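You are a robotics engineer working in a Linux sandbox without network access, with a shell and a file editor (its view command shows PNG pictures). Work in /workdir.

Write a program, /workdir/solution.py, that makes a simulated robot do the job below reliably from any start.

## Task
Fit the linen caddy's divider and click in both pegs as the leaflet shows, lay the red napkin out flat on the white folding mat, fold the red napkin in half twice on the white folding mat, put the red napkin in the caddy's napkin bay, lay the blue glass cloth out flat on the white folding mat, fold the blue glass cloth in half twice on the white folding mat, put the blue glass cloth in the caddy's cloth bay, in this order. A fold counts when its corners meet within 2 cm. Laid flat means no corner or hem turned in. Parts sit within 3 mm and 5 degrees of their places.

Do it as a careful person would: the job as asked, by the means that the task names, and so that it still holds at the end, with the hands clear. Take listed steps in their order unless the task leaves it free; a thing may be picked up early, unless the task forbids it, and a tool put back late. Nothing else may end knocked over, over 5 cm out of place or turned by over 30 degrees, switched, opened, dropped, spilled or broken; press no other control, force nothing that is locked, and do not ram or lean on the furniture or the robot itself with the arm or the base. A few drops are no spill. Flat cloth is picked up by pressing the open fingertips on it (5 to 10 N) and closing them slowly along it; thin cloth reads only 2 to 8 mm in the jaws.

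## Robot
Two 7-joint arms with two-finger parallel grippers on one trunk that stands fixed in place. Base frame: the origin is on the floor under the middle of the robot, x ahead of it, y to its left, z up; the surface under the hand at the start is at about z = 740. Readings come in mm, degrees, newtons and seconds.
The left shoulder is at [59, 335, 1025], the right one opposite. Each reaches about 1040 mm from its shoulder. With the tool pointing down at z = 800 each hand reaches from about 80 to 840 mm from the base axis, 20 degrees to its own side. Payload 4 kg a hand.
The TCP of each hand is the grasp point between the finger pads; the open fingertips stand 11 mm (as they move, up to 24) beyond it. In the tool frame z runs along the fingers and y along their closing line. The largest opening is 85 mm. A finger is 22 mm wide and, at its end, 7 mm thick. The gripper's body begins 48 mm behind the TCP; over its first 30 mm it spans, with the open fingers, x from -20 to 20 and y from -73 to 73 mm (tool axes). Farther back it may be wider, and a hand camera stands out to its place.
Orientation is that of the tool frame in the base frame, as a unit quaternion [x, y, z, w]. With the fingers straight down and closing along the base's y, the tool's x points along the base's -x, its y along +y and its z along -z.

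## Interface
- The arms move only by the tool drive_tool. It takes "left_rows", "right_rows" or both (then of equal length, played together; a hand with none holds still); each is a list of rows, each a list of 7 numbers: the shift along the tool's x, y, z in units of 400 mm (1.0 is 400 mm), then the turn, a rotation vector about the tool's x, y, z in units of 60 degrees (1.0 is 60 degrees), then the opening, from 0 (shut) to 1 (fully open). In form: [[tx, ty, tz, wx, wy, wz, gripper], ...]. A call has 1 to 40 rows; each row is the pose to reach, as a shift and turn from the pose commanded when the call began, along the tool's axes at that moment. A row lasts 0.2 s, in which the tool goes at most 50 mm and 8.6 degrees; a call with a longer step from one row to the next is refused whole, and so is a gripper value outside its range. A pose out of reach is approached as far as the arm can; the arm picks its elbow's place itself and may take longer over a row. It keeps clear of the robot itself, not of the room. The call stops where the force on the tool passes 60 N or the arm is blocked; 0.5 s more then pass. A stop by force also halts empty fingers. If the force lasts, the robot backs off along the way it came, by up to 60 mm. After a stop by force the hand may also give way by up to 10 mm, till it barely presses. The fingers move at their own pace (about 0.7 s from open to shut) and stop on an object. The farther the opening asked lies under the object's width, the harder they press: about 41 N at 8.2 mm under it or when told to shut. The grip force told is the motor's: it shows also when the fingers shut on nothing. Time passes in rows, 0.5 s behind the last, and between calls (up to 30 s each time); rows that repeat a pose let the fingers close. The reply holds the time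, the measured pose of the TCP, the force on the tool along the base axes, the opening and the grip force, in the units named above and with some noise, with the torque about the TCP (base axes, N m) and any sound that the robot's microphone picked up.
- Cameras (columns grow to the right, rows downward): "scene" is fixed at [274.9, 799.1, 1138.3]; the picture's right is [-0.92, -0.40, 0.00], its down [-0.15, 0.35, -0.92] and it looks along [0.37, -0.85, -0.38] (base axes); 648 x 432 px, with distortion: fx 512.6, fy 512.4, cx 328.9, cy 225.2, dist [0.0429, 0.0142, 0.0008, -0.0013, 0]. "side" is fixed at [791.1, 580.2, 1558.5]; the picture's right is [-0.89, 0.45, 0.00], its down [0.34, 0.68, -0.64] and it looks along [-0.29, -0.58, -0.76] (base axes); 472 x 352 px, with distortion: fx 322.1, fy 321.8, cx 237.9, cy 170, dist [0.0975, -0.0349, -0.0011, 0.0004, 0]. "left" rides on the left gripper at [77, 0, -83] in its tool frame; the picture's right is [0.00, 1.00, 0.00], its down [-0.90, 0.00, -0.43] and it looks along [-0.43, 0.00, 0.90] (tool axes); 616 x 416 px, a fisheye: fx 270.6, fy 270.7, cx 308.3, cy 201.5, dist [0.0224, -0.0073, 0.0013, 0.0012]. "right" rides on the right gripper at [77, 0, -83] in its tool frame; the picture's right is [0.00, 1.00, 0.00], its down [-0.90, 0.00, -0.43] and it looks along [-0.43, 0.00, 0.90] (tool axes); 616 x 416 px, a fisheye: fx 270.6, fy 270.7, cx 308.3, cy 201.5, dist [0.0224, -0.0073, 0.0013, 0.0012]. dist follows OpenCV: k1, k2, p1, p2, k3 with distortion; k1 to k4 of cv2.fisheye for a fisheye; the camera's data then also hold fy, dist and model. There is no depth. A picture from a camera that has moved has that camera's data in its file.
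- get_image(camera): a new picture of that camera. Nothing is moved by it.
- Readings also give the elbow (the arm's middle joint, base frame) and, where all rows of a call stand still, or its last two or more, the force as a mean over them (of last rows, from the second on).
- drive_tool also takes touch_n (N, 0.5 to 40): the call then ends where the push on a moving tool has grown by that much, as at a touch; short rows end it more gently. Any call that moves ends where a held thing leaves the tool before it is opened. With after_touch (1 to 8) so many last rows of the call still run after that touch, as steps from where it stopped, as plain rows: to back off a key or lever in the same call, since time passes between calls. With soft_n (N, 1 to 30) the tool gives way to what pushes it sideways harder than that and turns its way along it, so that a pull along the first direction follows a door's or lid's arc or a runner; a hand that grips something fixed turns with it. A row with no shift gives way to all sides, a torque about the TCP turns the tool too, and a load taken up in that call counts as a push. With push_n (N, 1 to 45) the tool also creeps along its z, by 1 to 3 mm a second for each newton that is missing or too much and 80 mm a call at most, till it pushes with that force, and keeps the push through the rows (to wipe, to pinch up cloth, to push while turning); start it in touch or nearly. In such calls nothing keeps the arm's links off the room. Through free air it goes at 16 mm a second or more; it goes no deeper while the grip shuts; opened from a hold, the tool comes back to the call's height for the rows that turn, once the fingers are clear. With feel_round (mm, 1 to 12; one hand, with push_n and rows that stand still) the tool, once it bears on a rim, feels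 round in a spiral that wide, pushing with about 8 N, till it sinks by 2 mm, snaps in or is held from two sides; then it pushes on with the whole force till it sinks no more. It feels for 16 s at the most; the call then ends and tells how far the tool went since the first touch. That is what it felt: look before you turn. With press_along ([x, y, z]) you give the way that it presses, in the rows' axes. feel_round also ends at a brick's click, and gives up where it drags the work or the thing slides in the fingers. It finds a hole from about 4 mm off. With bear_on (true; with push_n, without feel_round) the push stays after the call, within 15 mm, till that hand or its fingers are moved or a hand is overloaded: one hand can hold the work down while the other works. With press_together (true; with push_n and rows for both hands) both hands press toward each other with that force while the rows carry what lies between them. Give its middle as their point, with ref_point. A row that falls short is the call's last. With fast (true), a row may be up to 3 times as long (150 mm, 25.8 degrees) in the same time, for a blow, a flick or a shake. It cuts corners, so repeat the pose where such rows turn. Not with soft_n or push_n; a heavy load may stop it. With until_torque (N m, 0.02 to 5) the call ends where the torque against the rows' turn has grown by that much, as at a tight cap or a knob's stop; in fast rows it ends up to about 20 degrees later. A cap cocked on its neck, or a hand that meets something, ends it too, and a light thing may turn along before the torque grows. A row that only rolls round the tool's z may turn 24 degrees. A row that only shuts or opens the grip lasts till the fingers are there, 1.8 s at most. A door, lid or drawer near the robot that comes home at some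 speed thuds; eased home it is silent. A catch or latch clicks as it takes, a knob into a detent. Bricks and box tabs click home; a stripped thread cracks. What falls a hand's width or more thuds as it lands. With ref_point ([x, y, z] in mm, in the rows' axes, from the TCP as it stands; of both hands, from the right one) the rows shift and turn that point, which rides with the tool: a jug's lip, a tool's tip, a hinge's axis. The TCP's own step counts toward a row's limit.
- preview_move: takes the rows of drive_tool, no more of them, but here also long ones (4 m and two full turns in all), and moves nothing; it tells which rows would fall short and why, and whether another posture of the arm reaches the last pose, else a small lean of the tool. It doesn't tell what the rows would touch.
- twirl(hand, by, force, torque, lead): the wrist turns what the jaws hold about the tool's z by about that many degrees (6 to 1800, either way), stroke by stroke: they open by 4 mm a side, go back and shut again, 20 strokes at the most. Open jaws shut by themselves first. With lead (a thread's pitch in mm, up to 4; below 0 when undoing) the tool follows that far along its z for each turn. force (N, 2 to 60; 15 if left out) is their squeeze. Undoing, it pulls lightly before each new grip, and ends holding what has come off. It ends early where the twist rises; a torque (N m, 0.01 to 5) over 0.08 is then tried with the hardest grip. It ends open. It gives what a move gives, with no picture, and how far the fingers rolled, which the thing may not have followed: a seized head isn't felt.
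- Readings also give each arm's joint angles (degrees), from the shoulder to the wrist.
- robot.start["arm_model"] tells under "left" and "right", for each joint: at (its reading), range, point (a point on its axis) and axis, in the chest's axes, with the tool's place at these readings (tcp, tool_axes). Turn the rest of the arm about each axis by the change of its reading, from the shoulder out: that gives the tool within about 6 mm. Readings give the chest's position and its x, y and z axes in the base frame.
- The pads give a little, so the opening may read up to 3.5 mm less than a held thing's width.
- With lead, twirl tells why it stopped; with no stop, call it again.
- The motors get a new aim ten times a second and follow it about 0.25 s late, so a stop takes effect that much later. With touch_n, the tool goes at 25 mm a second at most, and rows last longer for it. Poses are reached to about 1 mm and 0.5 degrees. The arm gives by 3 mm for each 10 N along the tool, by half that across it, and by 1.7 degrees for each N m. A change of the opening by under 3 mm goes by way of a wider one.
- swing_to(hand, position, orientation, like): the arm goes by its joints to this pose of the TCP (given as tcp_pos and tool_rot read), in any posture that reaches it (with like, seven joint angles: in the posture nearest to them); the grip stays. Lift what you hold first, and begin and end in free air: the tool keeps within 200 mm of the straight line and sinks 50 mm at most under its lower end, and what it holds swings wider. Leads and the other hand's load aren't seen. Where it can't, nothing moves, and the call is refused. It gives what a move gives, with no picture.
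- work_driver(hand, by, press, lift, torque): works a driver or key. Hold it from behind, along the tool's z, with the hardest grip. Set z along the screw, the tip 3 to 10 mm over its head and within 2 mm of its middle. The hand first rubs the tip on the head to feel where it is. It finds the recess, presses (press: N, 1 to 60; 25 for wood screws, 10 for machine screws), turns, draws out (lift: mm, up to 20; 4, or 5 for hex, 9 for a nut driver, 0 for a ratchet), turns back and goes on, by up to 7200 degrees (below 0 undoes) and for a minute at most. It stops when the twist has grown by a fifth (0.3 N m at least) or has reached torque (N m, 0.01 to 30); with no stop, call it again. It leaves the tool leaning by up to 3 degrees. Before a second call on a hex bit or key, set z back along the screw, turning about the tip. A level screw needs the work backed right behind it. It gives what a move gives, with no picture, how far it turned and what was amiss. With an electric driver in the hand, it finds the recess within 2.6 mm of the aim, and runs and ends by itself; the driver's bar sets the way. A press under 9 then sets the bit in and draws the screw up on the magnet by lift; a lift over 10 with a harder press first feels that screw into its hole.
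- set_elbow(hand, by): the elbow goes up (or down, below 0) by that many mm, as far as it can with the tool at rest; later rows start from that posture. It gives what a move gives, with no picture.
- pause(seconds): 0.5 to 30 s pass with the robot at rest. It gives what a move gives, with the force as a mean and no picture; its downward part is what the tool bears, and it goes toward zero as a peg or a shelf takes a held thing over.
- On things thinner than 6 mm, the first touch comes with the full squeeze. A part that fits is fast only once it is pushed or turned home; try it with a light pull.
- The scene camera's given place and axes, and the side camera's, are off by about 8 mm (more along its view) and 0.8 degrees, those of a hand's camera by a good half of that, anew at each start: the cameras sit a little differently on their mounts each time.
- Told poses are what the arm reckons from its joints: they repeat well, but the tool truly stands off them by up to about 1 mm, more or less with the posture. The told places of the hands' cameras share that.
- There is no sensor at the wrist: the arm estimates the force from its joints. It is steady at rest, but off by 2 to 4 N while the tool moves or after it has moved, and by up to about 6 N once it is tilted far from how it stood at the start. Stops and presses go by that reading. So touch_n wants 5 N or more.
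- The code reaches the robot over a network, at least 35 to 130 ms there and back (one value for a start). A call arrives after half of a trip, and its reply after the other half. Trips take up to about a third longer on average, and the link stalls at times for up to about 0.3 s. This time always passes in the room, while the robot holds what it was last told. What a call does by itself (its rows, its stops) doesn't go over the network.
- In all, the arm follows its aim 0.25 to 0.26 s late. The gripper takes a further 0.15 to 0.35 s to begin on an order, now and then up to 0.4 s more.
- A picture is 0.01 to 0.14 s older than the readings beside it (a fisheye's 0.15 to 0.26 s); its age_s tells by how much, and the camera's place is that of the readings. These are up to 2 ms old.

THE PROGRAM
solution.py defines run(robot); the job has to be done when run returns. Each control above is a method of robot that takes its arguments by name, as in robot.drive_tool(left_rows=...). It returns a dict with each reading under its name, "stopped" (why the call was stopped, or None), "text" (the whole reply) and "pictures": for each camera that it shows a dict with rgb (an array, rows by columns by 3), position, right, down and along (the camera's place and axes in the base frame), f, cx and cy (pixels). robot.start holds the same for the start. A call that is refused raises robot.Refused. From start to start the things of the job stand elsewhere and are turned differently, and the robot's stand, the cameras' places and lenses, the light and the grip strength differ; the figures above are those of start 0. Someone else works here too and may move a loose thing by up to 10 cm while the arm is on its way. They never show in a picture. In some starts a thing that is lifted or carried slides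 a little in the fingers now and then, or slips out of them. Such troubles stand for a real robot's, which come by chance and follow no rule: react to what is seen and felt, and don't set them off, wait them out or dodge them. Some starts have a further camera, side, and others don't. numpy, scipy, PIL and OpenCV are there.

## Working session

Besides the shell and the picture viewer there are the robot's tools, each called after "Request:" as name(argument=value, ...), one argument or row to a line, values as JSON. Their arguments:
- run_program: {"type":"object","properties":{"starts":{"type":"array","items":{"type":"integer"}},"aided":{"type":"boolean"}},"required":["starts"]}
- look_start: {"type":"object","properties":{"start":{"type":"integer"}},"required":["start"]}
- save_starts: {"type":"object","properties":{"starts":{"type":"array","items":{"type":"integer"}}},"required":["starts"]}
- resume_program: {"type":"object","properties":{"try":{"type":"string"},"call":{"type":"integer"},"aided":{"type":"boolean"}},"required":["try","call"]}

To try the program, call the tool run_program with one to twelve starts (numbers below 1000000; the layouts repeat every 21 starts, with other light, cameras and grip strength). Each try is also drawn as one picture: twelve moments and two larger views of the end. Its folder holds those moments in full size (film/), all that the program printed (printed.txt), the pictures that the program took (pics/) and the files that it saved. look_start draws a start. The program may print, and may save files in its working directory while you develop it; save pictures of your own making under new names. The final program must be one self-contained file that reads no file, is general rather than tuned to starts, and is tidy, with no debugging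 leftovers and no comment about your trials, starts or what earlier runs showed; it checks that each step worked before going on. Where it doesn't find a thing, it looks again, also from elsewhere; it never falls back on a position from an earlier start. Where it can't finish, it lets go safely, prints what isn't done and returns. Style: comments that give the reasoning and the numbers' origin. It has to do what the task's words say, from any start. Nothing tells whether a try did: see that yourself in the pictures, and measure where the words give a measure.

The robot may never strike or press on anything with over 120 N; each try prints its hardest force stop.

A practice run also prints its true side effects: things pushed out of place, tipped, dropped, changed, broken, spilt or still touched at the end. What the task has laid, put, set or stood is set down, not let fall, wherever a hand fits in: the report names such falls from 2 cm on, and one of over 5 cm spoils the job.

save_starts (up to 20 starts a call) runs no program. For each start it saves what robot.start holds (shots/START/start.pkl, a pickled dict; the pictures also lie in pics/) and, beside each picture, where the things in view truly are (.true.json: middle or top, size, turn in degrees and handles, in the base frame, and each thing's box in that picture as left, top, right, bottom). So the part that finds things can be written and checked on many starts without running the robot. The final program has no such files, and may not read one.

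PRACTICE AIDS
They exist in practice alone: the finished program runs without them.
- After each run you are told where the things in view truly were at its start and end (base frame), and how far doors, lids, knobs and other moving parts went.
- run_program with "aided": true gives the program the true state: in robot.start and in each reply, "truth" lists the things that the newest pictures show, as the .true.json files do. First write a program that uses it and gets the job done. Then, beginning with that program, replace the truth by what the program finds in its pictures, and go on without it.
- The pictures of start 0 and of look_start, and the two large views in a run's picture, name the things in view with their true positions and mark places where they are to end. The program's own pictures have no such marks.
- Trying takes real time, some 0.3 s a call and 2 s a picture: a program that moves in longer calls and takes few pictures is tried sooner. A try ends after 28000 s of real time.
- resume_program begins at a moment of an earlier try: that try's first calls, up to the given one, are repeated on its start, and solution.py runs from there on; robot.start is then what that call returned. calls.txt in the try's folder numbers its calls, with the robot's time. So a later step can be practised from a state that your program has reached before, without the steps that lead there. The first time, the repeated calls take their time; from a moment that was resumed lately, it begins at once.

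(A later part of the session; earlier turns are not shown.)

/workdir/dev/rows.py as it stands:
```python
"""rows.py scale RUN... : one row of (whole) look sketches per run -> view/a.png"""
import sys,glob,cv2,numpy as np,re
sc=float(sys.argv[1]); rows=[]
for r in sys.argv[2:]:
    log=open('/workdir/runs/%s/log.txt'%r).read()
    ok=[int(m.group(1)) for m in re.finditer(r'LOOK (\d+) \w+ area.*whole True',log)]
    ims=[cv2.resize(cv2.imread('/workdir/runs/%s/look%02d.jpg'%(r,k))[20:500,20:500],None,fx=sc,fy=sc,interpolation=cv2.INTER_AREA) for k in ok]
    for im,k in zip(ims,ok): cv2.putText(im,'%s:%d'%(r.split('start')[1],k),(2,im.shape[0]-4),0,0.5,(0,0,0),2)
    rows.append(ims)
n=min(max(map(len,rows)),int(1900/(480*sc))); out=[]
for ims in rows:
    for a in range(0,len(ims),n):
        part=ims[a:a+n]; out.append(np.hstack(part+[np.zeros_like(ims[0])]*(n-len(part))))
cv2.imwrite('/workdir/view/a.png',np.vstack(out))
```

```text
truly, at the end (base frame, mm): caddy divider middle [718.0, -96.0, 779.0], turned -89.0 degrees; red marker peg middle [721.0, -231.0, 754.0], turned 170.0 degrees; blue marker peg middle [798.0, -93.0, 754.0], turned -102.0 degrees; red napkin middle [449.0, -377.0, 759.0], its own corners [[470.0, -390.0, 741.0], [369.0, -303.0, 741.0], [367.0, -342.0, 741.0], [442.0, -426.0, 741.0]], 26% lying open; white folding mat top [498.0, -85.0, 742.0], turned 90.0 degrees; caddy's napkin bay top [440.0, 204.0, 744.0], turned 90.0 degrees; blue glass cloth middle [506.0, -98.0, 744.0], its own corners [[366.0, -259.0, 743.0], [618.0, -229.0, 743.0], [619.0, 54.0, 747.0], [364.0, 47.0, 743.0]], 98% lying open; caddy's cloth bay top [636.0, 205.0, 744.0], turned 90.0 degrees; descaler carton middle [439.0, 490.0, 749.0], turned -4.0 degrees; brown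 mailer right inner wall middle [462.0, 602.0, 741.0], turned to 0.0 degrees (shut 90.0, open 0.0); test strip case middle [564.0, 495.0, 748.0], turned 5.0 degrees; brown mailer right wall top middle [462.0, 639.0, 741.0], turned to 0.0 degrees (shut 90.0, open 0.0); brown mailer right outer wall middle [462.0, 677.0, 741.0], turned to -0.0 degrees (shut 90.0, open 0.0); brown mailer right back ear middle [549.0, 691.0, 741.0], turned to 0.0 degrees (shut 90.0, open 0.0); brown mailer right front ear middle [375.0, 691.0, 741.0], turned to -0.0 degrees (shut 90.0, open 0.0); brown mailer right lid wing middle [637.0, 698.0, 741.0], turned to 0.0 degrees (shut 90.0, open 0.0)
truly, parts that move: brown mailer right inner wall turns from 90 (shut) to 0 (open) degrees: 0 at the start, 0 to 0 on the way, 0 at the end; brown mailer right wall top turns from 90 (shut) to 0 (open) degrees: 0 at the start, 0 to 0 on the way, 0 at the end; brown mailer right outer wall turns from 90 (shut) to 0 (open) degrees: -0 at the start, -0 to -0 on the way, -0 at the end; brown mailer right back ear turns from 90 (shut) to 0 (open) degrees: 0 at the start, 0 to 0 on the way, 0 at the end; brown mailer right front ear turns from 90 (shut) to 0 (open) degrees: -0 at the start, -0 to -0 on the way, -0 at the end; brown mailer right lid wing turns from 90 (shut) to 0 (open) degrees: 0 at the start, 0 to 0 on the way, 0 at the end

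start 601: the program ran to its end; ended at 315 s after 144 calls; force stops 0; side effects: none; picture: runs/045_start601/film.png
truly, at the start (base frame, mm): caddy divider middle [687.0, -114.0, 779.0], turned -94.0 degrees; red marker peg middle [701.0, -278.0, 754.0], turned -161.0 degrees; blue marker peg middle [741.0, -220.0, 754.0], turned 173.0 degrees; red napkin middle [398.0, -428.0, 759.0], its own corners [[420.0, -440.0, 741.0], [323.0, -348.0, 741.0], [317.0, -392.0, 741.0], [392.0, -476.0, 741.0]], 25% lying open; white folding mat top [448.0, -135.0, 742.0], turned 90.0 degrees; caddy's napkin bay top [389.0, 153.0, 744.0], turned 90.0 degrees; blue glass cloth middle [541.0, -562.0, 762.0], its own corners [[471.0, -561.0, 743.0], [511.0, -624.0, 741.0], [593.0, -614.0, 741.0], [527.0, -540.0, 741.0]], 23% lying open; caddy's cloth bay top [585.0, 153.0, 744.0], turned 90.0 degrees; linen caddy middle [487.0, 166.0, 760.0], turned 0.0 degrees; parts holder middle [670.0, -112.0, 754.0], turned -94.0 degrees
truly, at the end (base frame, mm): caddy divider middle [687.0, -114.0, 779.0], turned -94.0 degrees; red marker peg middle [701.0, -278.0, 754.0], turned -161.0 degrees; blue marker peg middle [741.0, -220.0, 754.0], turned 173.0 degrees; red napkin middle [462.0, -113.0, 743.0], its own corners [[325.0, 49.0, 749.0], [584.0, 12.0, 757.0], [602.0, -270.0, 743.0], [311.0, -246.0, 743.0]], 98% lying open; white folding mat top [448.0, -135.0, 742.0], turned 90.0 degrees; caddy's napkin bay top [389.0, 153.0, 744.0], turned 90.0 degrees; blue glass cloth middle [541.0, -562.0, 762.0], its own corners [[471.0, -561.0, 743.0], [511.0, -624.0, 741.0], [593.0, -614.0, 741.0], [527.0, -540.0, 741.0]], 23% lying open; caddy's cloth bay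 top [585.0, 153.0, 744.0], turned 90.0 degrees; brown mailer right inner wall middle [412.0, 552.0, 741.0], turned to 0.0 degrees (shut 90.0, open 0.0); test strip case middle [514.0, 445.0, 748.0], turned 5.0 degrees; brown mailer right wall top middle [412.0, 589.0, 741.0], turned to 0.0 degrees (shut 90.0, open 0.0); descaler carton middle [389.0, 440.0, 749.0], turned -4.0 degrees; brown mailer right outer wall middle [412.0, 627.0, 741.0], turned to -0.0 degrees (shut 90.0, open 0.0); brown mailer right back ear middle [499.0, 641.0, 741.0], turned to 0.0 degrees (shut 90.0, open 0.0); brown mailer right lid wing middle [587.0, 648.0, 741.0], turned to 0.0 degrees (shut 90.0, open 0.0); brown mailer right front ear middle [325.0, 641.0, 741.0], turned to -0.0 degrees (shut 90.0, open 0.0)
truly, parts that move: brown mailer right inner wall turns from 90 (shut) to 0 (open) degrees: 0 at the start, 0 to 0 on the way, 0 at the end; brown mailer right wall top turns from 90 (shut) to 0 (open) degrees: 0 at the start, 0 to 0 on the way, 0 at the end; brown mailer right outer wall turns from 90 (shut) to 0 (open) degrees: -0 at the start, -0 to -0 on the way, -0 at the end; brown mailer right back ear turns from 90 (shut) to 0 (open) degrees: 0 at the start, 0 to 0 on the way, 0 at the end; brown mailer right lid wing turns from 90 (shut) to 0 (open) degrees: 0 at the start, 0 to 0 on the way, 0 at the end; brown mailer right front ear turns from 90 (shut) to 0 (open) degrees: -0 at the start, -0 to -0 on the way, -0 at the end

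start 627: the program ran to its end; ended at 153 s after 72 calls; force stops 0; side effects: none; picture: runs/045_start627/film.png
truly, at the start (base frame, mm): caddy divider middle [725.0, -35.0, 779.0], turned -90.0 degrees; red marker peg middle [755.0, -163.0, 754.0], turned 36.0 degrees; blue marker peg middle [746.0, 119.0, 754.0], turned -7.0 degrees; red napkin middle [448.0, -328.0, 759.0], its own corners [[470.0, -340.0, 741.0], [373.0, -248.0, 741.0], [367.0, -292.0, 741.0], [442.0, -376.0, 741.0]], 25% lying open; white folding mat top [498.0, -35.0, 742.0], turned 90.0 degrees; caddy's napkin bay top [439.0, 253.0, 744.0], turned 90.0 degrees; blue glass cloth middle [591.0, -462.0, 762.0], its own corners [[521.0, -461.0, 743.0], [561.0, -524.0, 741.0], [643.0, -514.0, 741.0], [577.0, -440.0, 741.0]], 23% lying open; caddy's cloth bay top [635.0, 253.0, 744.0], turned 90.0 degrees; linen caddy middle [537.0, 266.0, 760.0], turned 0.0 degrees; parts holder middle [708.0, -35.0, 754.0], turned -90.0 degrees
truly, at the end (base frame, mm): caddy divider middle [725.0, -35.0, 779.0], turned -90.0 degrees; red marker peg middle [755.0, -163.0, 754.0], turned 36.0 degrees; blue marker peg middle [746.0, 119.0, 754.0], turned -7.0 degrees; red napkin middle [451.0, -329.0, 759.0], its own corners [[470.0, -340.0, 741.0], [391.0, -238.0, 741.0], [367.0, -292.0, 741.0], [442.0, -376.0, 741.0]], 26% lying open; white folding mat top [498.0, -35.0, 742.0], turned 90.0 degrees; caddy's napkin bay top [439.0, 253.0, 744.0], turned 90.0 degrees; blue glass cloth middle [533.0, -66.0, 761.0], its own corners [[557.0, -39.0, 745.0], [439.0, -133.0, 745.0], [615.0, -96.0, 750.0], [589.0, -70.0, 765.0]], 25% lying open; caddy's cloth bay top [635.0, 253.0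, 744.0], turned 90.0 degrees; descaler carton middle [439.0, 540.0, 749.0], turned -4.0 degrees; test strip case middle [564.0, 545.0, 748.0], turned 5.0 degrees; brown mailer right inner wall middle [462.0, 652.0, 741.0], turned to 0.0 degrees (shut 90.0, open 0.0); brown mailer right wall top middle [462.0, 689.0, 741.0], turned to 0.0 degrees (shut 90.0, open 0.0); brown mailer right outer wall middle [462.0, 727.0, 741.0], turned to -0.0 degrees (shut 90.0, open 0.0); brown mailer right back ear middle [549.0, 741.0, 741.0], turned to 0.0 degrees (shut 90.0, open 0.0); brown mailer right front ear middle [375.0, 741.0, 741.0], turned to -0.0 degrees (shut 90.0, open 0.0); linen caddy middle [537.0, 266.0, 760.0], turned 0.0 degrees
truly, parts that move: brown mailer right inner wall turns from 90 (shut) to 0 (open) degrees: 0 at the start, 0 to 0 on the way, 0 at the end; brown mailer right wall top turns from 90 (shut) to 0 (open) degrees: 0 at the start, 0 to 0 on the way, 0 at the end; brown mailer right outer wall turns from 90 (shut) to 0 (open) degrees: -0 at the start, -0 to -0 on the way, -0 at the end; brown mailer right back ear turns from 90 (shut) to 0 (open) degrees: 0 at the start, 0 to 0 on the way, 0 at the end; brown mailer right front ear turns from 90 (shut) to 0 (open) degrees: -0 at the start, -0 to -0 on the way, -0 at the end

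start 650: the program ran to its end; ended at 307 s after 147 calls; force stops 0; side effects: none; picture: runs/045_start650/film.png
truly, at the start (base frame, mm): caddy divider middle [718.0, -83.0, 779.0], turned -90.0 degrees; red marker peg middle [772.0, -58.0, 754.0], turned -129.0 degrees; blue marker peg middle [729.0, -262.0, 754.0], turned -54.0 degrees; red napkin middle [448.0, -428.0, 759.0], its own corners [[470.0, -440.0, 741.0], [373.0, -348.0, 741.0], [367.0, -392.0, 741.0], [442.0, -476.0, 741.0]], 25% lying open; white folding mat top [498.0, -135.0, 742.0], turned 90.0 degrees; caddy's napkin bay top [439.0, 153.0, 744.0], turned 90.0 degrees; blue glass cloth middle [591.0, -562.0, 762.0], its own corners [[521.0, -561.0, 743.0], [561.0, -624.0, 741.0], [643.0, -614.0, 741.0], [577.0, -540.0, 741.0]], 23% lying open; caddy's cloth bay top [635.0, 153.0, 744.0], turned 90.0 degrees; linen caddy middle [537.0, 166.0, 760.0], turned 0.0 degrees; parts holder middle [701.0, -83.0, 754.0], turned -90.0 degrees
truly, at the end (base frame, mm): caddy divider middle [718.0, -83.0, 779.0], turned -90.0 degrees; red marker peg middle [772.0, -58.0, 754.0], turned -129.0 degrees; blue marker peg middle [729.0, -262.0, 754.0], turned -54.0 degrees; red napkin middle [574.0, -179.0, 749.0], its own corners [[490.0, -312.0, 749.0], [619.0, -55.0, 750.0], [591.0, 11.0, 743.0], [518.0, -262.0, 744.0]], 34% lying open; white folding mat top [498.0, -135.0, 742.0], turned 90.0 degrees; caddy's napkin bay top [439.0, 153.0, 744.0], turned 90.0 degrees; blue glass cloth middle [591.0, -562.0, 762.0], its own corners [[521.0, -561.0, 743.0], [561.0, -624.0, 741.0], [643.0, -614.0, 741.0], [577.0, -540.0, 741.0]], 23% lying open; caddy's cloth bay top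 [635.0, 154.0, 744.0], turned 90.0 degrees; brown mailer right inner wall middle [462.0, 552.0, 741.0], turned to 0.0 degrees (shut 90.0, open 0.0); brown mailer right wall top middle [462.0, 589.0, 741.0], turned to 0.0 degrees (shut 90.0, open 0.0); descaler carton middle [439.0, 440.0, 749.0], turned -4.0 degrees; brown mailer right outer wall middle [462.0, 627.0, 741.0], turned to -0.0 degrees (shut 90.0, open 0.0); test strip case middle [564.0, 445.0, 748.0], turned 5.0 degrees; brown mailer right back ear middle [549.0, 641.0, 741.0], turned to 0.0 degrees (shut 90.0, open 0.0); brown mailer right front ear middle [375.0, 641.0, 741.0], turned to -0.0 degrees (shut 90.0, open 0.0); brown mailer right lid wing middle [637.0, 648.0, 741.0], turned to 0.0 degrees (shut 90.0, open 0.0)
truly, parts that move: brown mailer right inner wall turns from 90 (shut) to 0 (open) degrees: 0 at the start, 0 to 0 on the way, 0 at the end; brown mailer right wall top turns from 90 (shut) to 0 (open) degrees: 0 at the start, 0 to 0 on the way, 0 at the end; brown mailer right outer wall turns from 90 (shut) to 0 (open) degrees: -0 at the start, -0 to -0 on the way, -0 at the end; brown mailer right back ear turns from 90 (shut) to 0 (open) degrees: 0 at the start, 0 to 0 on the way, 0 at the end; brown mailer right front ear turns from 90 (shut) to 0 (open) degrees: -0 at the start, -0 to -0 on the way, -0 at the end; brown mailer right lid wing turns from 90 (shut) to 0 (open) degrees: 0 at the start, 0 to 0 on the way, 0 at the end

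start 653: the program ran to its end; ended at 128 s after 60 calls; force stops 0; side effects: glass cloth is still touched; picture: runs/045_start653/film.png
truly, at the start (base frame, mm): caddy divider middle [738.0, -37.0, 779.0], turned -89.0 degrees; red marker peg middle [790.0, 111.0, 754.0], turned -141.0 degrees; blue marker peg middle [710.0, 89.0, 754.0], turned 102.0 degrees; red napkin middle [448.0, -328.0, 759.0], its own corners [[470.0, -340.0, 741.0], [373.0, -248.0, 741.0], [367.0, -292.0, 741.0], [442.0, -376.0, 741.0]], 25% lying open; white folding mat top [498.0, -35.0, 742.0], turned 90.0 degrees; caddy's napkin bay top [439.0, 253.0, 744.0], turned 90.0 degrees; blue glass cloth middle [591.0, -462.0, 762.0], its own corners [[521.0, -461.0, 743.0], [561.0, -524.0, 741.0], [643.0, -514.0, 741.0], [577.0, -440.0, 741.0]], 23% lying open; caddy's cloth bay top [635.0, 253.0, 744.0], turned 90.0 degrees; descaler carton middle [439.0, 540.0, 749.0], turned -4.0 degrees; brown mailer right inner wall middle [462.0, 652.0, 741.0], turned to 0.0 degrees (shut 90.0, open 0.0); brown mailer right wall top middle [462.0, 689.0, 741.0], turned to 0.0 degrees (shut 90.0, open 0.0); test strip case middle [564.0, 545.0, 748.0], turned 5.0 degrees; brown mailer right outer wall middle [462.0, 727.0, 741.0], turned to -0.0 degrees (shut 90.0, open 0.0); brown mailer right front ear middle [375.0, 741.0, 741.0], turned to -0.0 degrees (shut 90.0, open 0.0); brown mailer right back ear middle [549.0, 741.0, 741.0], turned to 0.0 degrees (shut 90.0, open 0.0); brown mailer right lid wing middle [637.0, 748.0, 741.0], turned to 0.0 degrees (shut 90.0, open 0.0)
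truly, at the end (base frame, mm): caddy divider middle [738.0, -37.0, 779.0], turned -89.0 degrees; red marker peg middle [790.0, 111.0, 754.0], turned -141.0 degrees; blue marker peg middle [710.0, 89.0, 754.0], turned 102.0 degrees; red napkin middle [448.0, -328.0, 758.0], its own corners [[470.0, -340.0, 741.0], [366.0, -256.0, 741.0], [361.0, -297.0, 741.0], [442.0, -376.0, 741.0]], 26% lying open; white folding mat top [498.0, -35.0, 742.0], turned 90.0 degrees; caddy's napkin bay top [439.0, 253.0, 744.0], turned 90.0 degrees; blue glass cloth middle [494.0, -154.0, 884.0], its own corners [[512.0, -107.0, 818.0], [493.0, -121.0, 1082.0], [429.0, -131.0, 822.0], [501.0, -164.0, 746.0]], 13% lying open; caddy's cloth bay top [635.0, 253.0, 744.0], turned 90.0 degrees; descaler carton middle [439.0, 540.0, 749.0], turned -4.0 degrees; test strip case middle [564.0, 545.0, 748.0], turned 5.0 degrees; brown mailer right inner wall middle [462.0, 652.0, 741.0], turned to 0.0 degrees (shut 90.0, open 0.0); brown mailer right wall top middle [462.0, 689.0, 741.0], turned to 0.0 degrees (shut 90.0, open 0.0); brown mailer right outer wall middle [462.0, 727.0, 741.0], turned to -0.0 degrees (shut 90.0, open 0.0); brown mailer right back ear middle [549.0, 741.0, 741.0], turned to 0.0 degrees (shut 90.0, open 0.0); brown mailer right front ear middle [375.0, 741.0, 741.0], turned to -0.0 degrees (shut 90.0, open 0.0); brown mailer right lid wing middle [637.0, 748.0, 741.0], turned to 0.0 degrees (shut 90.0, open 0.0)
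truly, parts that move: brown mailer right inner wall turns from 90 (shut) to 0 (open) degrees: 0 at the start, 0 to 0 on the way, 0 at the end; brown mailer right wall top turns from 90 (shut) to 0 (open) degrees: 0 at the start, 0 to 0 on the way, 0 at the end; brown mailer right outer wall turns from 90 (shut) to 0 (open) degrees: -0 at the start, -0 to -0 on the way, -0 at the end; brown mailer right front ear turns from 90 (shut) to 0 (open) degrees: -0 at the start, -0 to -0 on the way, -0 at the end; brown mailer right back ear turns from 90 (shut) to 0 (open) degrees: 0 at the start, 0 to 0 on the way, 0 at the end; brown mailer right lid wing turns from 90 (shut) to 0 (open) degrees: 0 at the start, 0 to 0 on the way, 0 at the end

start 675: the program ran to its end; ended at 391 s after 177 calls; force stops 0; side effects: none; picture: runs/045_start675/film.png
truly, at the start (base frame, mm): caddy divider middle [685.0, -76.0, 779.0], turned -94.0 degrees; red marker peg middle [747.0, -62.0, 754.0], turned 161.0 degrees; blue marker peg middle [669.0, 115.0, 754.0], turned 66.0 degrees; red napkin middle [398.0, -328.0, 759.0], its own corners [[420.0, -340.0, 741.0], [322.0, -248.0, 741.0], [317.0, -292.0, 741.0], [392.0, -377.0, 741.0]], 25% lying open; white folding mat top [447.0, -35.0, 742.0], turned 90.0 degrees; caddy's napkin bay top [389.0, 253.0, 744.0], turned 90.0 degrees; blue glass cloth middle [541.0, -462.0, 762.0], its own corners [[471.0, -461.0, 743.0], [510.0, -524.0, 741.0], [592.0, -514.0, 741.0], [527.0, -440.0, 741.0]], 23% lying open; caddy's cloth bay top [585.0, 253.0, 744.0], turned 90.0 degrees; linen caddy middle [487.0, 265.0, 760.0], turned 0.0 degrees; parts holder middle [668.0, -75.0, 754.0], turned -94.0 degrees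; leaflet middle [884.0, -2.0, 873.0], turned -89.0 degrees
truly, at the end (base frame, mm): caddy divider middle [685.0, -76.0, 779.0], turned -94.0 degrees; red marker peg middle [747.0, -62.0, 754.0], turned 161.0 degrees; blue marker peg middle [669.0, 115.0, 754.0], turned 66.0 degrees; red napkin middle [378.0, 258.0, 757.0], its own corners [[473.0, 333.0, 757.0], [453.0, 311.0, 754.0], [446.0, 310.0, 753.0], [390.0, 303.0, 789.0]], 20% lying open; white folding mat top [447.0, -35.0, 742.0], turned 90.0 degrees; caddy's napkin bay top [390.0, 254.0, 744.0], turned 90.0 degrees; blue glass cloth middle [541.0, -462.0, 762.0], its own corners [[471.0, -461.0, 743.0], [510.0, -524.0, 741.0], [592.0, -514.0, 741.0], [527.0, -440.0, 741.0]], 23% lying open; caddy's cloth bay top [586.0, 255.0, 744.0], turned 90.0 degrees; linen caddy middle [488.0, 267.0, 760.0], turned 0.0 degrees; descaler carton middle [389.0, 540.0, 749.0], turned -4.0 degrees; test strip case middle [514.0, 545.0, 748.0], turned 5.0 degrees
truly, parts that move: brown mailer right inner wall turns from 90 (shut) to 0 (open) degrees: 0 at the start, 0 to 0 on the way, 0 at the end; brown mailer right wall top turns from 90 (shut) to 0 (open) degrees: 0 at the start, 0 to 0 on the way, 0 at the end; brown mailer right outer wall turns from 90 (shut) to 0 (open) degrees: -0 at the start, -0 to -0 on the way, -0 at the end; brown mailer right back ear turns from 90 (shut) to 0 (open) degrees: 0 at the start, 0 to 0 on the way, 0 at the end; brown mailer right lid wing turns from 90 (shut) to 0 (open) degrees: 0 at the start, 0 to 0 on the way, 0 at the end; brown mailer right front ear turns from 90 (shut) to 0 (open) degrees: -0 at the start, -0 to -0 on the way, -0 at the end

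start 699: the program ran to its end; ended at 325 s after 151 calls; force stops 0; side effects: none; picture: runs/045_start699/film.png
truly, at the start (base frame, mm): caddy divider middle [720.0, -19.0, 779.0], turned -89.0 degrees; red marker peg middle [789.0, 12.0, 754.0], turned 161.0 degrees; blue marker peg middle [796.0, -65.0, 754.0], turned -132.0 degrees; red napkin middle [448.0, -328.0, 759.0], its own corners [[470.0, -340.0, 741.0], [373.0, -248.0, 741.0], [367.0, -292.0, 741.0], [442.0, -376.0, 741.0]], 25% lying open; white folding mat top [498.0, -35.0, 742.0], turned 90.0 degrees; caddy's napkin bay top [439.0, 253.0, 744.0], turned 90.0 degrees; blue glass cloth middle [591.0, -462.0, 762.0], its own corners [[521.0, -461.0, 743.0], [561.0, -524.0, 741.0], [643.0, -514.0, 741.0], [577.0, -440.0, 741.0]], 23% lying open; caddy's cloth bay top [635.0, 253.0, 744.0], turned 90.0 degrees; linen caddy middle [537.0, 266.0, 760.0], turned 0.0 degrees; parts holder middle [703.0, -19.0, 754.0], turned -89.0 degrees
truly, at the end (base frame, mm): caddy divider middle [720.0, -19.0, 779.0], turned -89.0 degrees; red marker peg middle [789.0, 12.0, 754.0], turned 161.0 degrees; blue marker peg middle [796.0, -65.0, 754.0], turned -132.0 degrees; red napkin middle [449.0, -328.0, 759.0], its own corners [[470.0, -340.0, 741.0], [371.0, -249.0, 741.0], [367.0, -292.0, 741.0], [442.0, -376.0, 741.0]], 26% lying open; white folding mat top [498.0, -35.0, 742.0], turned 90.0 degrees; caddy's napkin bay top [439.0, 253.0, 744.0], turned 90.0 degrees; blue glass cloth middle [557.0, -22.0, 747.0], its own corners [[541.0, 35.0, 750.0], [619.0, -209.0, 762.0], [383.0, -61.0, 745.0], [499.0, 141.0, 743.0]], 66% lying open; caddy's cloth bay top [635.0,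 253.0, 744.0], turned 90.0 degrees; descaler carton middle [439.0, 540.0, 749.0], turned -4.0 degrees; test strip case middle [564.0, 545.0, 748.0], turned 5.0 degrees; brown mailer right inner wall middle [462.0, 652.0, 741.0], turned to 0.0 degrees (shut 90.0, open 0.0); brown mailer right wall top middle [462.0, 689.0, 741.0], turned to 0.0 degrees (shut 90.0, open 0.0); brown mailer right outer wall middle [462.0, 727.0, 741.0], turned to -0.0 degrees (shut 90.0, open 0.0); brown mailer right back ear middle [549.0, 741.0, 741.0], turned to 0.0 degrees (shut 90.0, open 0.0); brown mailer right front ear middle [375.0, 741.0, 741.0], turned to -0.0 degrees (shut 90.0, open 0.0); linen caddy middle [537.0, 266.0, 760.0], turned 0.0 degrees
truly, parts that move: brown mailer right inner wall turns from 90 (shut) to 0 (open) degrees: 0 at the start, 0 to 0 on the way, 0 at the end; brown mailer right wall top turns from 90 (shut) to 0 (open) degrees: 0 at the start, 0 to 0 on the way, 0 at the end; brown mailer right outer wall turns from 90 (shut) to 0 (open) degrees: -0 at the start, -0 to -0 on the way, -0 at the end; brown mailer right back ear turns from 90 (shut) to 0 (open) degrees: 0 at the start, 0 to 0 on the way, 0 at the end; brown mailer right front ear turns from 90 (shut) to 0 (open) degrees: -0 at the start, -0 to -0 on the way, -0 at the end

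start 722: the program ran to its end; ended at 264 s after 129 calls; force stops 0; side effects: table napkin is still touched; picture: runs/045_start722/film.png
truly, at the start (base frame, mm): caddy divider middle [718.0, -96.0, 779.0], turned -89.0 degrees; red marker peg middle [721.0, -231.0, 754.0], turned 170.0 degrees; blue marker peg middle [798.0, -93.0, 754.0], turned -102.0 degrees; red napkin middle [448.0, -378.0, 759.0], its own corners [[470.0, -390.0, 741.0], [373.0, -298.0, 741.0], [367.0, -342.0, 741.0], [442.0, -426.0, 741.0]], 25% lying open; white folding mat top [498.0, -85.0, 742.0], turned 90.0 degrees; caddy's napkin bay top [439.0, 203.0, 744.0], turned 90.0 degrees; blue glass cloth middle [591.0, -512.0, 762.0], its own corners [[521.0, -511.0, 743.0], [561.0, -574.0, 741.0], [643.0, -564.0, 741.0], [577.0, -490.0, 741.0]], 23% lying open; caddy's cloth bay top [635.0, 203.0, 744.0], turned 90.0 degrees; linen caddy middle [537.0, 216.0, 760.0], turned 0.0 degrees
truly, at the end (base frame, mm): caddy divider middle [718.0, -96.0, 779.0], turned -89.0 degrees; red marker peg middle [721.0, -231.0, 754.0], turned 170.0 degrees; blue marker peg middle [798.0, -93.0, 754.0], turned -102.0 degrees; red napkin middle [503.0, -85.0, 743.0], its own corners [[651.0, -229.0, 743.0], [367.0, -233.0, 743.0], [351.0, 48.0, 743.0], [626.0, 45.0, 764.0]], 98% lying open; white folding mat top [498.0, -85.0, 742.0], turned 90.0 degrees; caddy's napkin bay top [439.0, 203.0, 744.0], turned 90.0 degrees; blue glass cloth middle [591.0, -512.0, 762.0], its own corners [[521.0, -511.0, 743.0], [561.0, -574.0, 741.0], [643.0, -564.0, 741.0], [577.0, -490.0, 741.0]], 23% lying open; caddy's cloth bay top [635.0, 203.0, 744.0], turned 90.0 degrees;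 parts holder middle [701.0, -97.0, 754.0], turned -89.0 degrees; linen caddy middle [537.0, 216.0, 760.0], turned 0.0 degrees; leaflet middle [940.0, 2.0, 873.0], turned -91.0 degrees
truly, parts that move: brown mailer right inner wall turns from 90 (shut) to 0 (open) degrees: 0 at the start, 0 to 0 on the way, 0 at the end; brown mailer right wall top turns from 90 (shut) to 0 (open) degrees: 0 at the start, 0 to 0 on the way, 0 at the end; brown mailer right outer wall turns from 90 (shut) to 0 (open) degrees: -0 at the start, -0 to -0 on the way, -0 at the end; brown mailer right back ear turns from 90 (shut) to 0 (open) degrees: 0 at the start, 0 to 0 on the way, 0 at the end; brown mailer right front ear turns from 90 (shut) to 0 (open) degrees: -0 at the start, -0 to -0 on the way, -0 at the end; brown mailer right lid wing turns from 90 (shut) to 0 (open) degrees: 0 at the start, 0 to 0 on the way, 0 at the end

start 748: the program ran to its end; ended at 313 s after 155 calls; force stops 0; side effects: none; picture: runs/045_start748/film.png
truly, at the start (base frame, mm): caddy divider middle [687.0, -114.0, 779.0], turned -94.0 degrees; red marker peg middle [701.0, -278.0, 754.0], turned -161.0 degrees; blue marker peg middle [740.0, -220.0, 754.0], turned 172.0 degrees; red napkin middle [398.0, -428.0, 759.0], its own corners [[420.0, -440.0, 741.0], [322.0, -348.0, 741.0], [317.0, -392.0, 741.0], [392.0, -477.0, 741.0]], 25% lying open; white folding mat top [447.0, -135.0, 742.0], turned 90.0 degrees; caddy's napkin bay top [389.0, 153.0, 744.0], turned 90.0 degrees; blue glass cloth middle [541.0, -562.0, 762.0], its own corners [[471.0, -561.0, 743.0], [510.0, -624.0, 741.0], [592.0, -614.0, 741.0], [527.0, -540.0, 741.0]], 23% lying open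; caddy's cloth bay top [585.0, 153.0, 744.0], turned 90.0 degrees; test strip case middle [514.0, 445.0, 748.0], turned 5.0 degrees; descaler carton middle [389.0, 440.0, 749.0], turned -4.0 degrees; brown mailer right inner wall middle [412.0, 552.0, 741.0], turned to 0.0 degrees (shut 90.0, open 0.0); brown mailer right wall top middle [412.0, 589.0, 741.0], turned to 0.0 degrees (shut 90.0, open 0.0); brown mailer right back ear middle [499.0, 641.0, 741.0], turned to 0.0 degrees (shut 90.0, open 0.0); brown mailer right outer wall middle [412.0, 627.0, 741.0], turned to -0.0 degrees (shut 90.0, open 0.0); brown mailer right lid wing middle [587.0, 647.0, 741.0], turned to 0.0 degrees (shut 90.0, open 0.0); brown mailer right front ear middle [325.0, 641.0, 741.0], turned to -0.0 degrees (shut 90.0, open 0.0)
truly, at the end (base frame, mm): caddy divider middle [687.0, -114.0, 779.0], turned -94.0 degrees; red marker peg middle [701.0, -278.0, 754.0], turned -161.0 degrees; blue marker peg middle [740.0, -220.0, 754.0], turned 172.0 degrees; red napkin middle [398.0, -428.0, 759.0], its own corners [[420.0, -440.0, 741.0], [321.0, -351.0, 741.0], [317.0, -392.0, 741.0], [392.0, -477.0, 741.0]], 26% lying open; white folding mat top [447.0, -135.0, 742.0], turned 90.0 degrees; caddy's napkin bay top [390.0, 153.0, 744.0], turned 90.0 degrees; blue glass cloth middle [497.0, -98.0, 745.0], its own corners [[327.0, -219.0, 745.0], [372.0, 39.0, 754.0], [608.0, 4.0, 745.0], [573.0, -247.0, 761.0]], 86% lying open; caddy's cloth bay top [586.0, 153.0, 744.0], turned 90.0 degrees; brown mailer right inner wall middle [412.0, 552.0, 741.0], turned to 0.0 degrees (shut 90.0, open 0.0); test strip case middle [514.0, 445.0, 748.0], turned 5.0 degrees; brown mailer right wall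 top middle [412.0, 589.0, 741.0], turned to 0.0 degrees (shut 90.0, open 0.0); descaler carton middle [389.0, 440.0, 749.0], turned -4.0 degrees; brown mailer right outer wall middle [412.0, 627.0, 741.0], turned to -0.0 degrees (shut 90.0, open 0.0); brown mailer right back ear middle [499.0, 641.0, 741.0], turned to 0.0 degrees (shut 90.0, open 0.0); brown mailer right lid wing middle [587.0, 647.0, 741.0], turned to 0.0 degrees (shut 90.0, open 0.0); brown mailer right front ear middle [325.0, 641.0, 741.0], turned to -0.0 degrees (shut 90.0, open 0.0)
truly, parts that move: brown mailer right inner wall turns from 90 (shut) to 0 (open) degrees: 0 at the start, 0 to 0 on the way, 0 at the end; brown mailer right wall top turns from 90 (shut) to 0 (open) degrees: 0 at the start, 0 to 0 on the way, 0 at the end; brown mailer right back ear turns from 90 (shut) to 0 (open) degrees: 0 at the start, 0 to 0 on the way, 0 at the end; brown mailer right outer wall turns from 90 (shut) to 0 (open) degrees: -0 at the start, -0 to -0 on the way, -0 at the end; brown mailer right lid wing turns from 90 (shut) to 0 (open) degrees: 0 at the start, 0 to 0 on the way, 0 at the end; brown mailer right front ear turns from 90 (shut) to 0 (open) degrees: -0 at the start, -0 to -0 on the way, -0 at the end
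```

```bash
cd /workdir; for d in runs/045_*; do echo "== $d $(grep -h "^red\|^blue" $d/log.txt | sed "s/.*'tipW'/tipW/" | cut -c1-170)"; grep -h "CHECKPOINT flat\|^ONCE\|^TWICE\|^STOWED\|SETBACK\|Laying\|Error" $d/log.txt | cut -c1-170; done; python3 dev/rows.py 0.36 $(ls runs | grep ^045 | head -6)
```

```text
== runs/045_start506 tipW: 23, 'tipdrop': 0.8, 'wider': 5, 'xcost': 0, 'stow': 'spine', 'second': [(0, 32, 2.5, 45, 6), (0, 43, 3, 30, 25)], 'wipes': 0}
Laying out the red cloth: the fingers missed the cloth.
SETBACK the red cloth won't lie flat
== runs/045_start528 tipW: 23, 'tipdrop': 0.8, 'wider': 5, 'xcost': 0, 'stow': 'spine', 'second': [(0, 48, 3, 45, 20), (0, 48, 3, 30, 28)], 'wipes': 0}
Laying out the blue cloth: it slid from the fingers.
Laying out the blue cloth: the fingers missed the cloth.
Laying out the blue cloth: it slid from the fingers.
Laying out the blue cloth: it slid from the fingers.
SETBACK the blue cloth won't lie flat
== runs/045_start552 tipW: 27, 'tipdrop': 0.8, 'wider': 5, 'xcost': 0, 'stow': 'spine', 'second': [(42, 55, 3.2, 0, 46), (16, 55, 3.2, 0, 46)], 'wipes': 12}
CHECKPOINT flat t 243.7 real 451 cpu 10
ONCE t=277 sides [147, 292, 160, 297] ERR [((0, 3), [-4, -12, 1]), ((1, 2), [-48, -2, 1])] z [1, 0, 1, 2] top 15
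TWICE t=315 sides [161, 135, 168, 152] SPREAD xy 52 3d 53 [[-2, 5], [30, -1], [-22, 5], [-6, -10]] z [1, 14, 23, 1] top 25
STOWED t=351 sides [158, 118, 174, 137] SPREAD xy 51 3d 51 [[12, 0], [2, 23], [-18, -23], [4, -1]] z [2, 16, 16, 3] top 45 in bay [-95. -85.] [47. 94.]
== runs/045_start575 tipW: 27, 'tipdrop': 0.8, 'wider': 5, 'xcost': 0, 'stow': 'closed', 'second': [(0, 32, 2.5, 45, 6), (0, 43, 3, 30, 25)], 'wipes': 0}
SETBACK the blue cloth won't lie flat
== runs/045_start601 tipW: 23, 'tipdrop': 1.8, 'wider': 5, 'xcost': 0, 'stow': 'closed', 'second': [(0, 48, 3, 45, 20), (0, 48, 3, 30, 28)], 'wipes': 0}
Laying out the red cloth: the fingers missed the cloth.
Laying out the red cloth: the arms would not reach.
Laying out the red cloth: it slid from the fingers.
SETBACK the red cloth won't lie flat
== runs/045_start627 tipW: 23, 'tipdrop': 1.8, 'wider': 5, 'xcost': 0, 'stow': 'closed', 'second': [(42, 55, 3.2, 0, 46), (16, 55, 3.2, 0, 46)], 'wipes': 12}
Laying out the blue cloth: it slid from the fingers.
SETBACK it slid from the fingers
== runs/045_start650 tipW: 27, 'tipdrop': 1.8, 'wider': 5, 'xcost': 0, 'stow': 'loose', 'second': [(0, 32, 2.5, 45, 6), (0, 43, 3, 30, 25)], 'wipes': 0}
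Laying out the red cloth: it slid from the fingers.
 275:0.0 285:-1.6 295:-1.7 304:-0.3 314:-1.0 324:-0.2 334:-0.8 344:-0.5 354:-0.7Laying out the red cloth: it slid from the fingers.
Laying out the red cloth: the fingers missed the cloth.
Laying out the red cloth: the fingers missed the cloth.
Laying out the red cloth: the fingers missed the cloth.
SETBACK the red cloth won't lie flat
== runs/045_start653 tipW: 27, 'tipdrop': 1.8, 'wider': 5, 'xcost': 0, 'stow': 'loose', 'second': [(0, 48, 3, 45, 20), (0, 48, 3, 30, 28)], 'wipes': 0}
Laying out the blue cloth: the arms would not reach.
SETBACK the right arm finds no way
== runs/045_start675 tipW: 23, 'tipdrop': 0.8, 'wider': 5, 'xcost': 0, 'stow': 'loose', 'second': [(42, 55, 3.2, 0, 46), (16, 55, 3.2, 0, 46)], 'wipes': 12}
Laying out the red cloth: the fingers missed the cloth.
CHECKPOINT flat t 290.0 real 613 cpu 11
ONCE t=317 sides [145, 281, 140, 295] ERR [((0, 3), [9, 2, 0]), ((1, 2), [9, -7, -6])] z [1, 7, 1, 1] top 17
TWICE t=353 sides [154, 142, 131, 172] SPREAD xy 69 3d 73 [[-24, 18], [-2, 13], [2, 0], [25, -31]] z [5, 1, 1, 27] top 27
STOWED t=391 sides [152, 157, 121, 153] SPREAD xy 88 3d 94 [[32, 19], [12, -3], [6, -4], [-50, -11]] z [15, 12, 11, 47] top 47 in bay [-100.  -74.] [81. 70.]
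== runs/045_start699 tipW: 23, 'tipdrop': 0.8, 'wider': 5, 'xcost': 0, 'stow': 'diag', 'second': [(0, 32, 2.5, 45, 6), (0, 43, 3, 30, 25)], 'wipes': 0}
Laying out the blue cloth: the fingers missed the cloth.
Laying out the blue cloth: it slid from the fingers.
 271:0.0 282:0.6 291:0.2 301:-0.2 311:0.3Laying out the blue cloth: it slid from the fingers.
SETBACK the blue cloth won't lie flat
== runs/045_start722 tipW: 27, 'tipdrop': 0.8, 'wider': 5, 'xcost': 0, 'stow': 'diag', 'second': [(0, 48, 3, 45, 20), (0, 48, 3, 30, 28)], 'wipes': 0}
CHECKPOINT flat t 238.7 real 489 cpu 10
SETBACK the fingers missed the cloth
== runs/045_start748 tipW: 27, 'tipdrop': 0.8, 'wider': 5, 'xcost': 0, 'stow': 'diag', 'second': [(42, 55, 3.2, 0, 46), (16, 55, 3.2, 0, 46)], 'wipes': 12}
Laying out the blue cloth: the arms would not reach.
Laying out the blue cloth: the arms would not reach.
SETBACK the blue cloth won't lie flat
```

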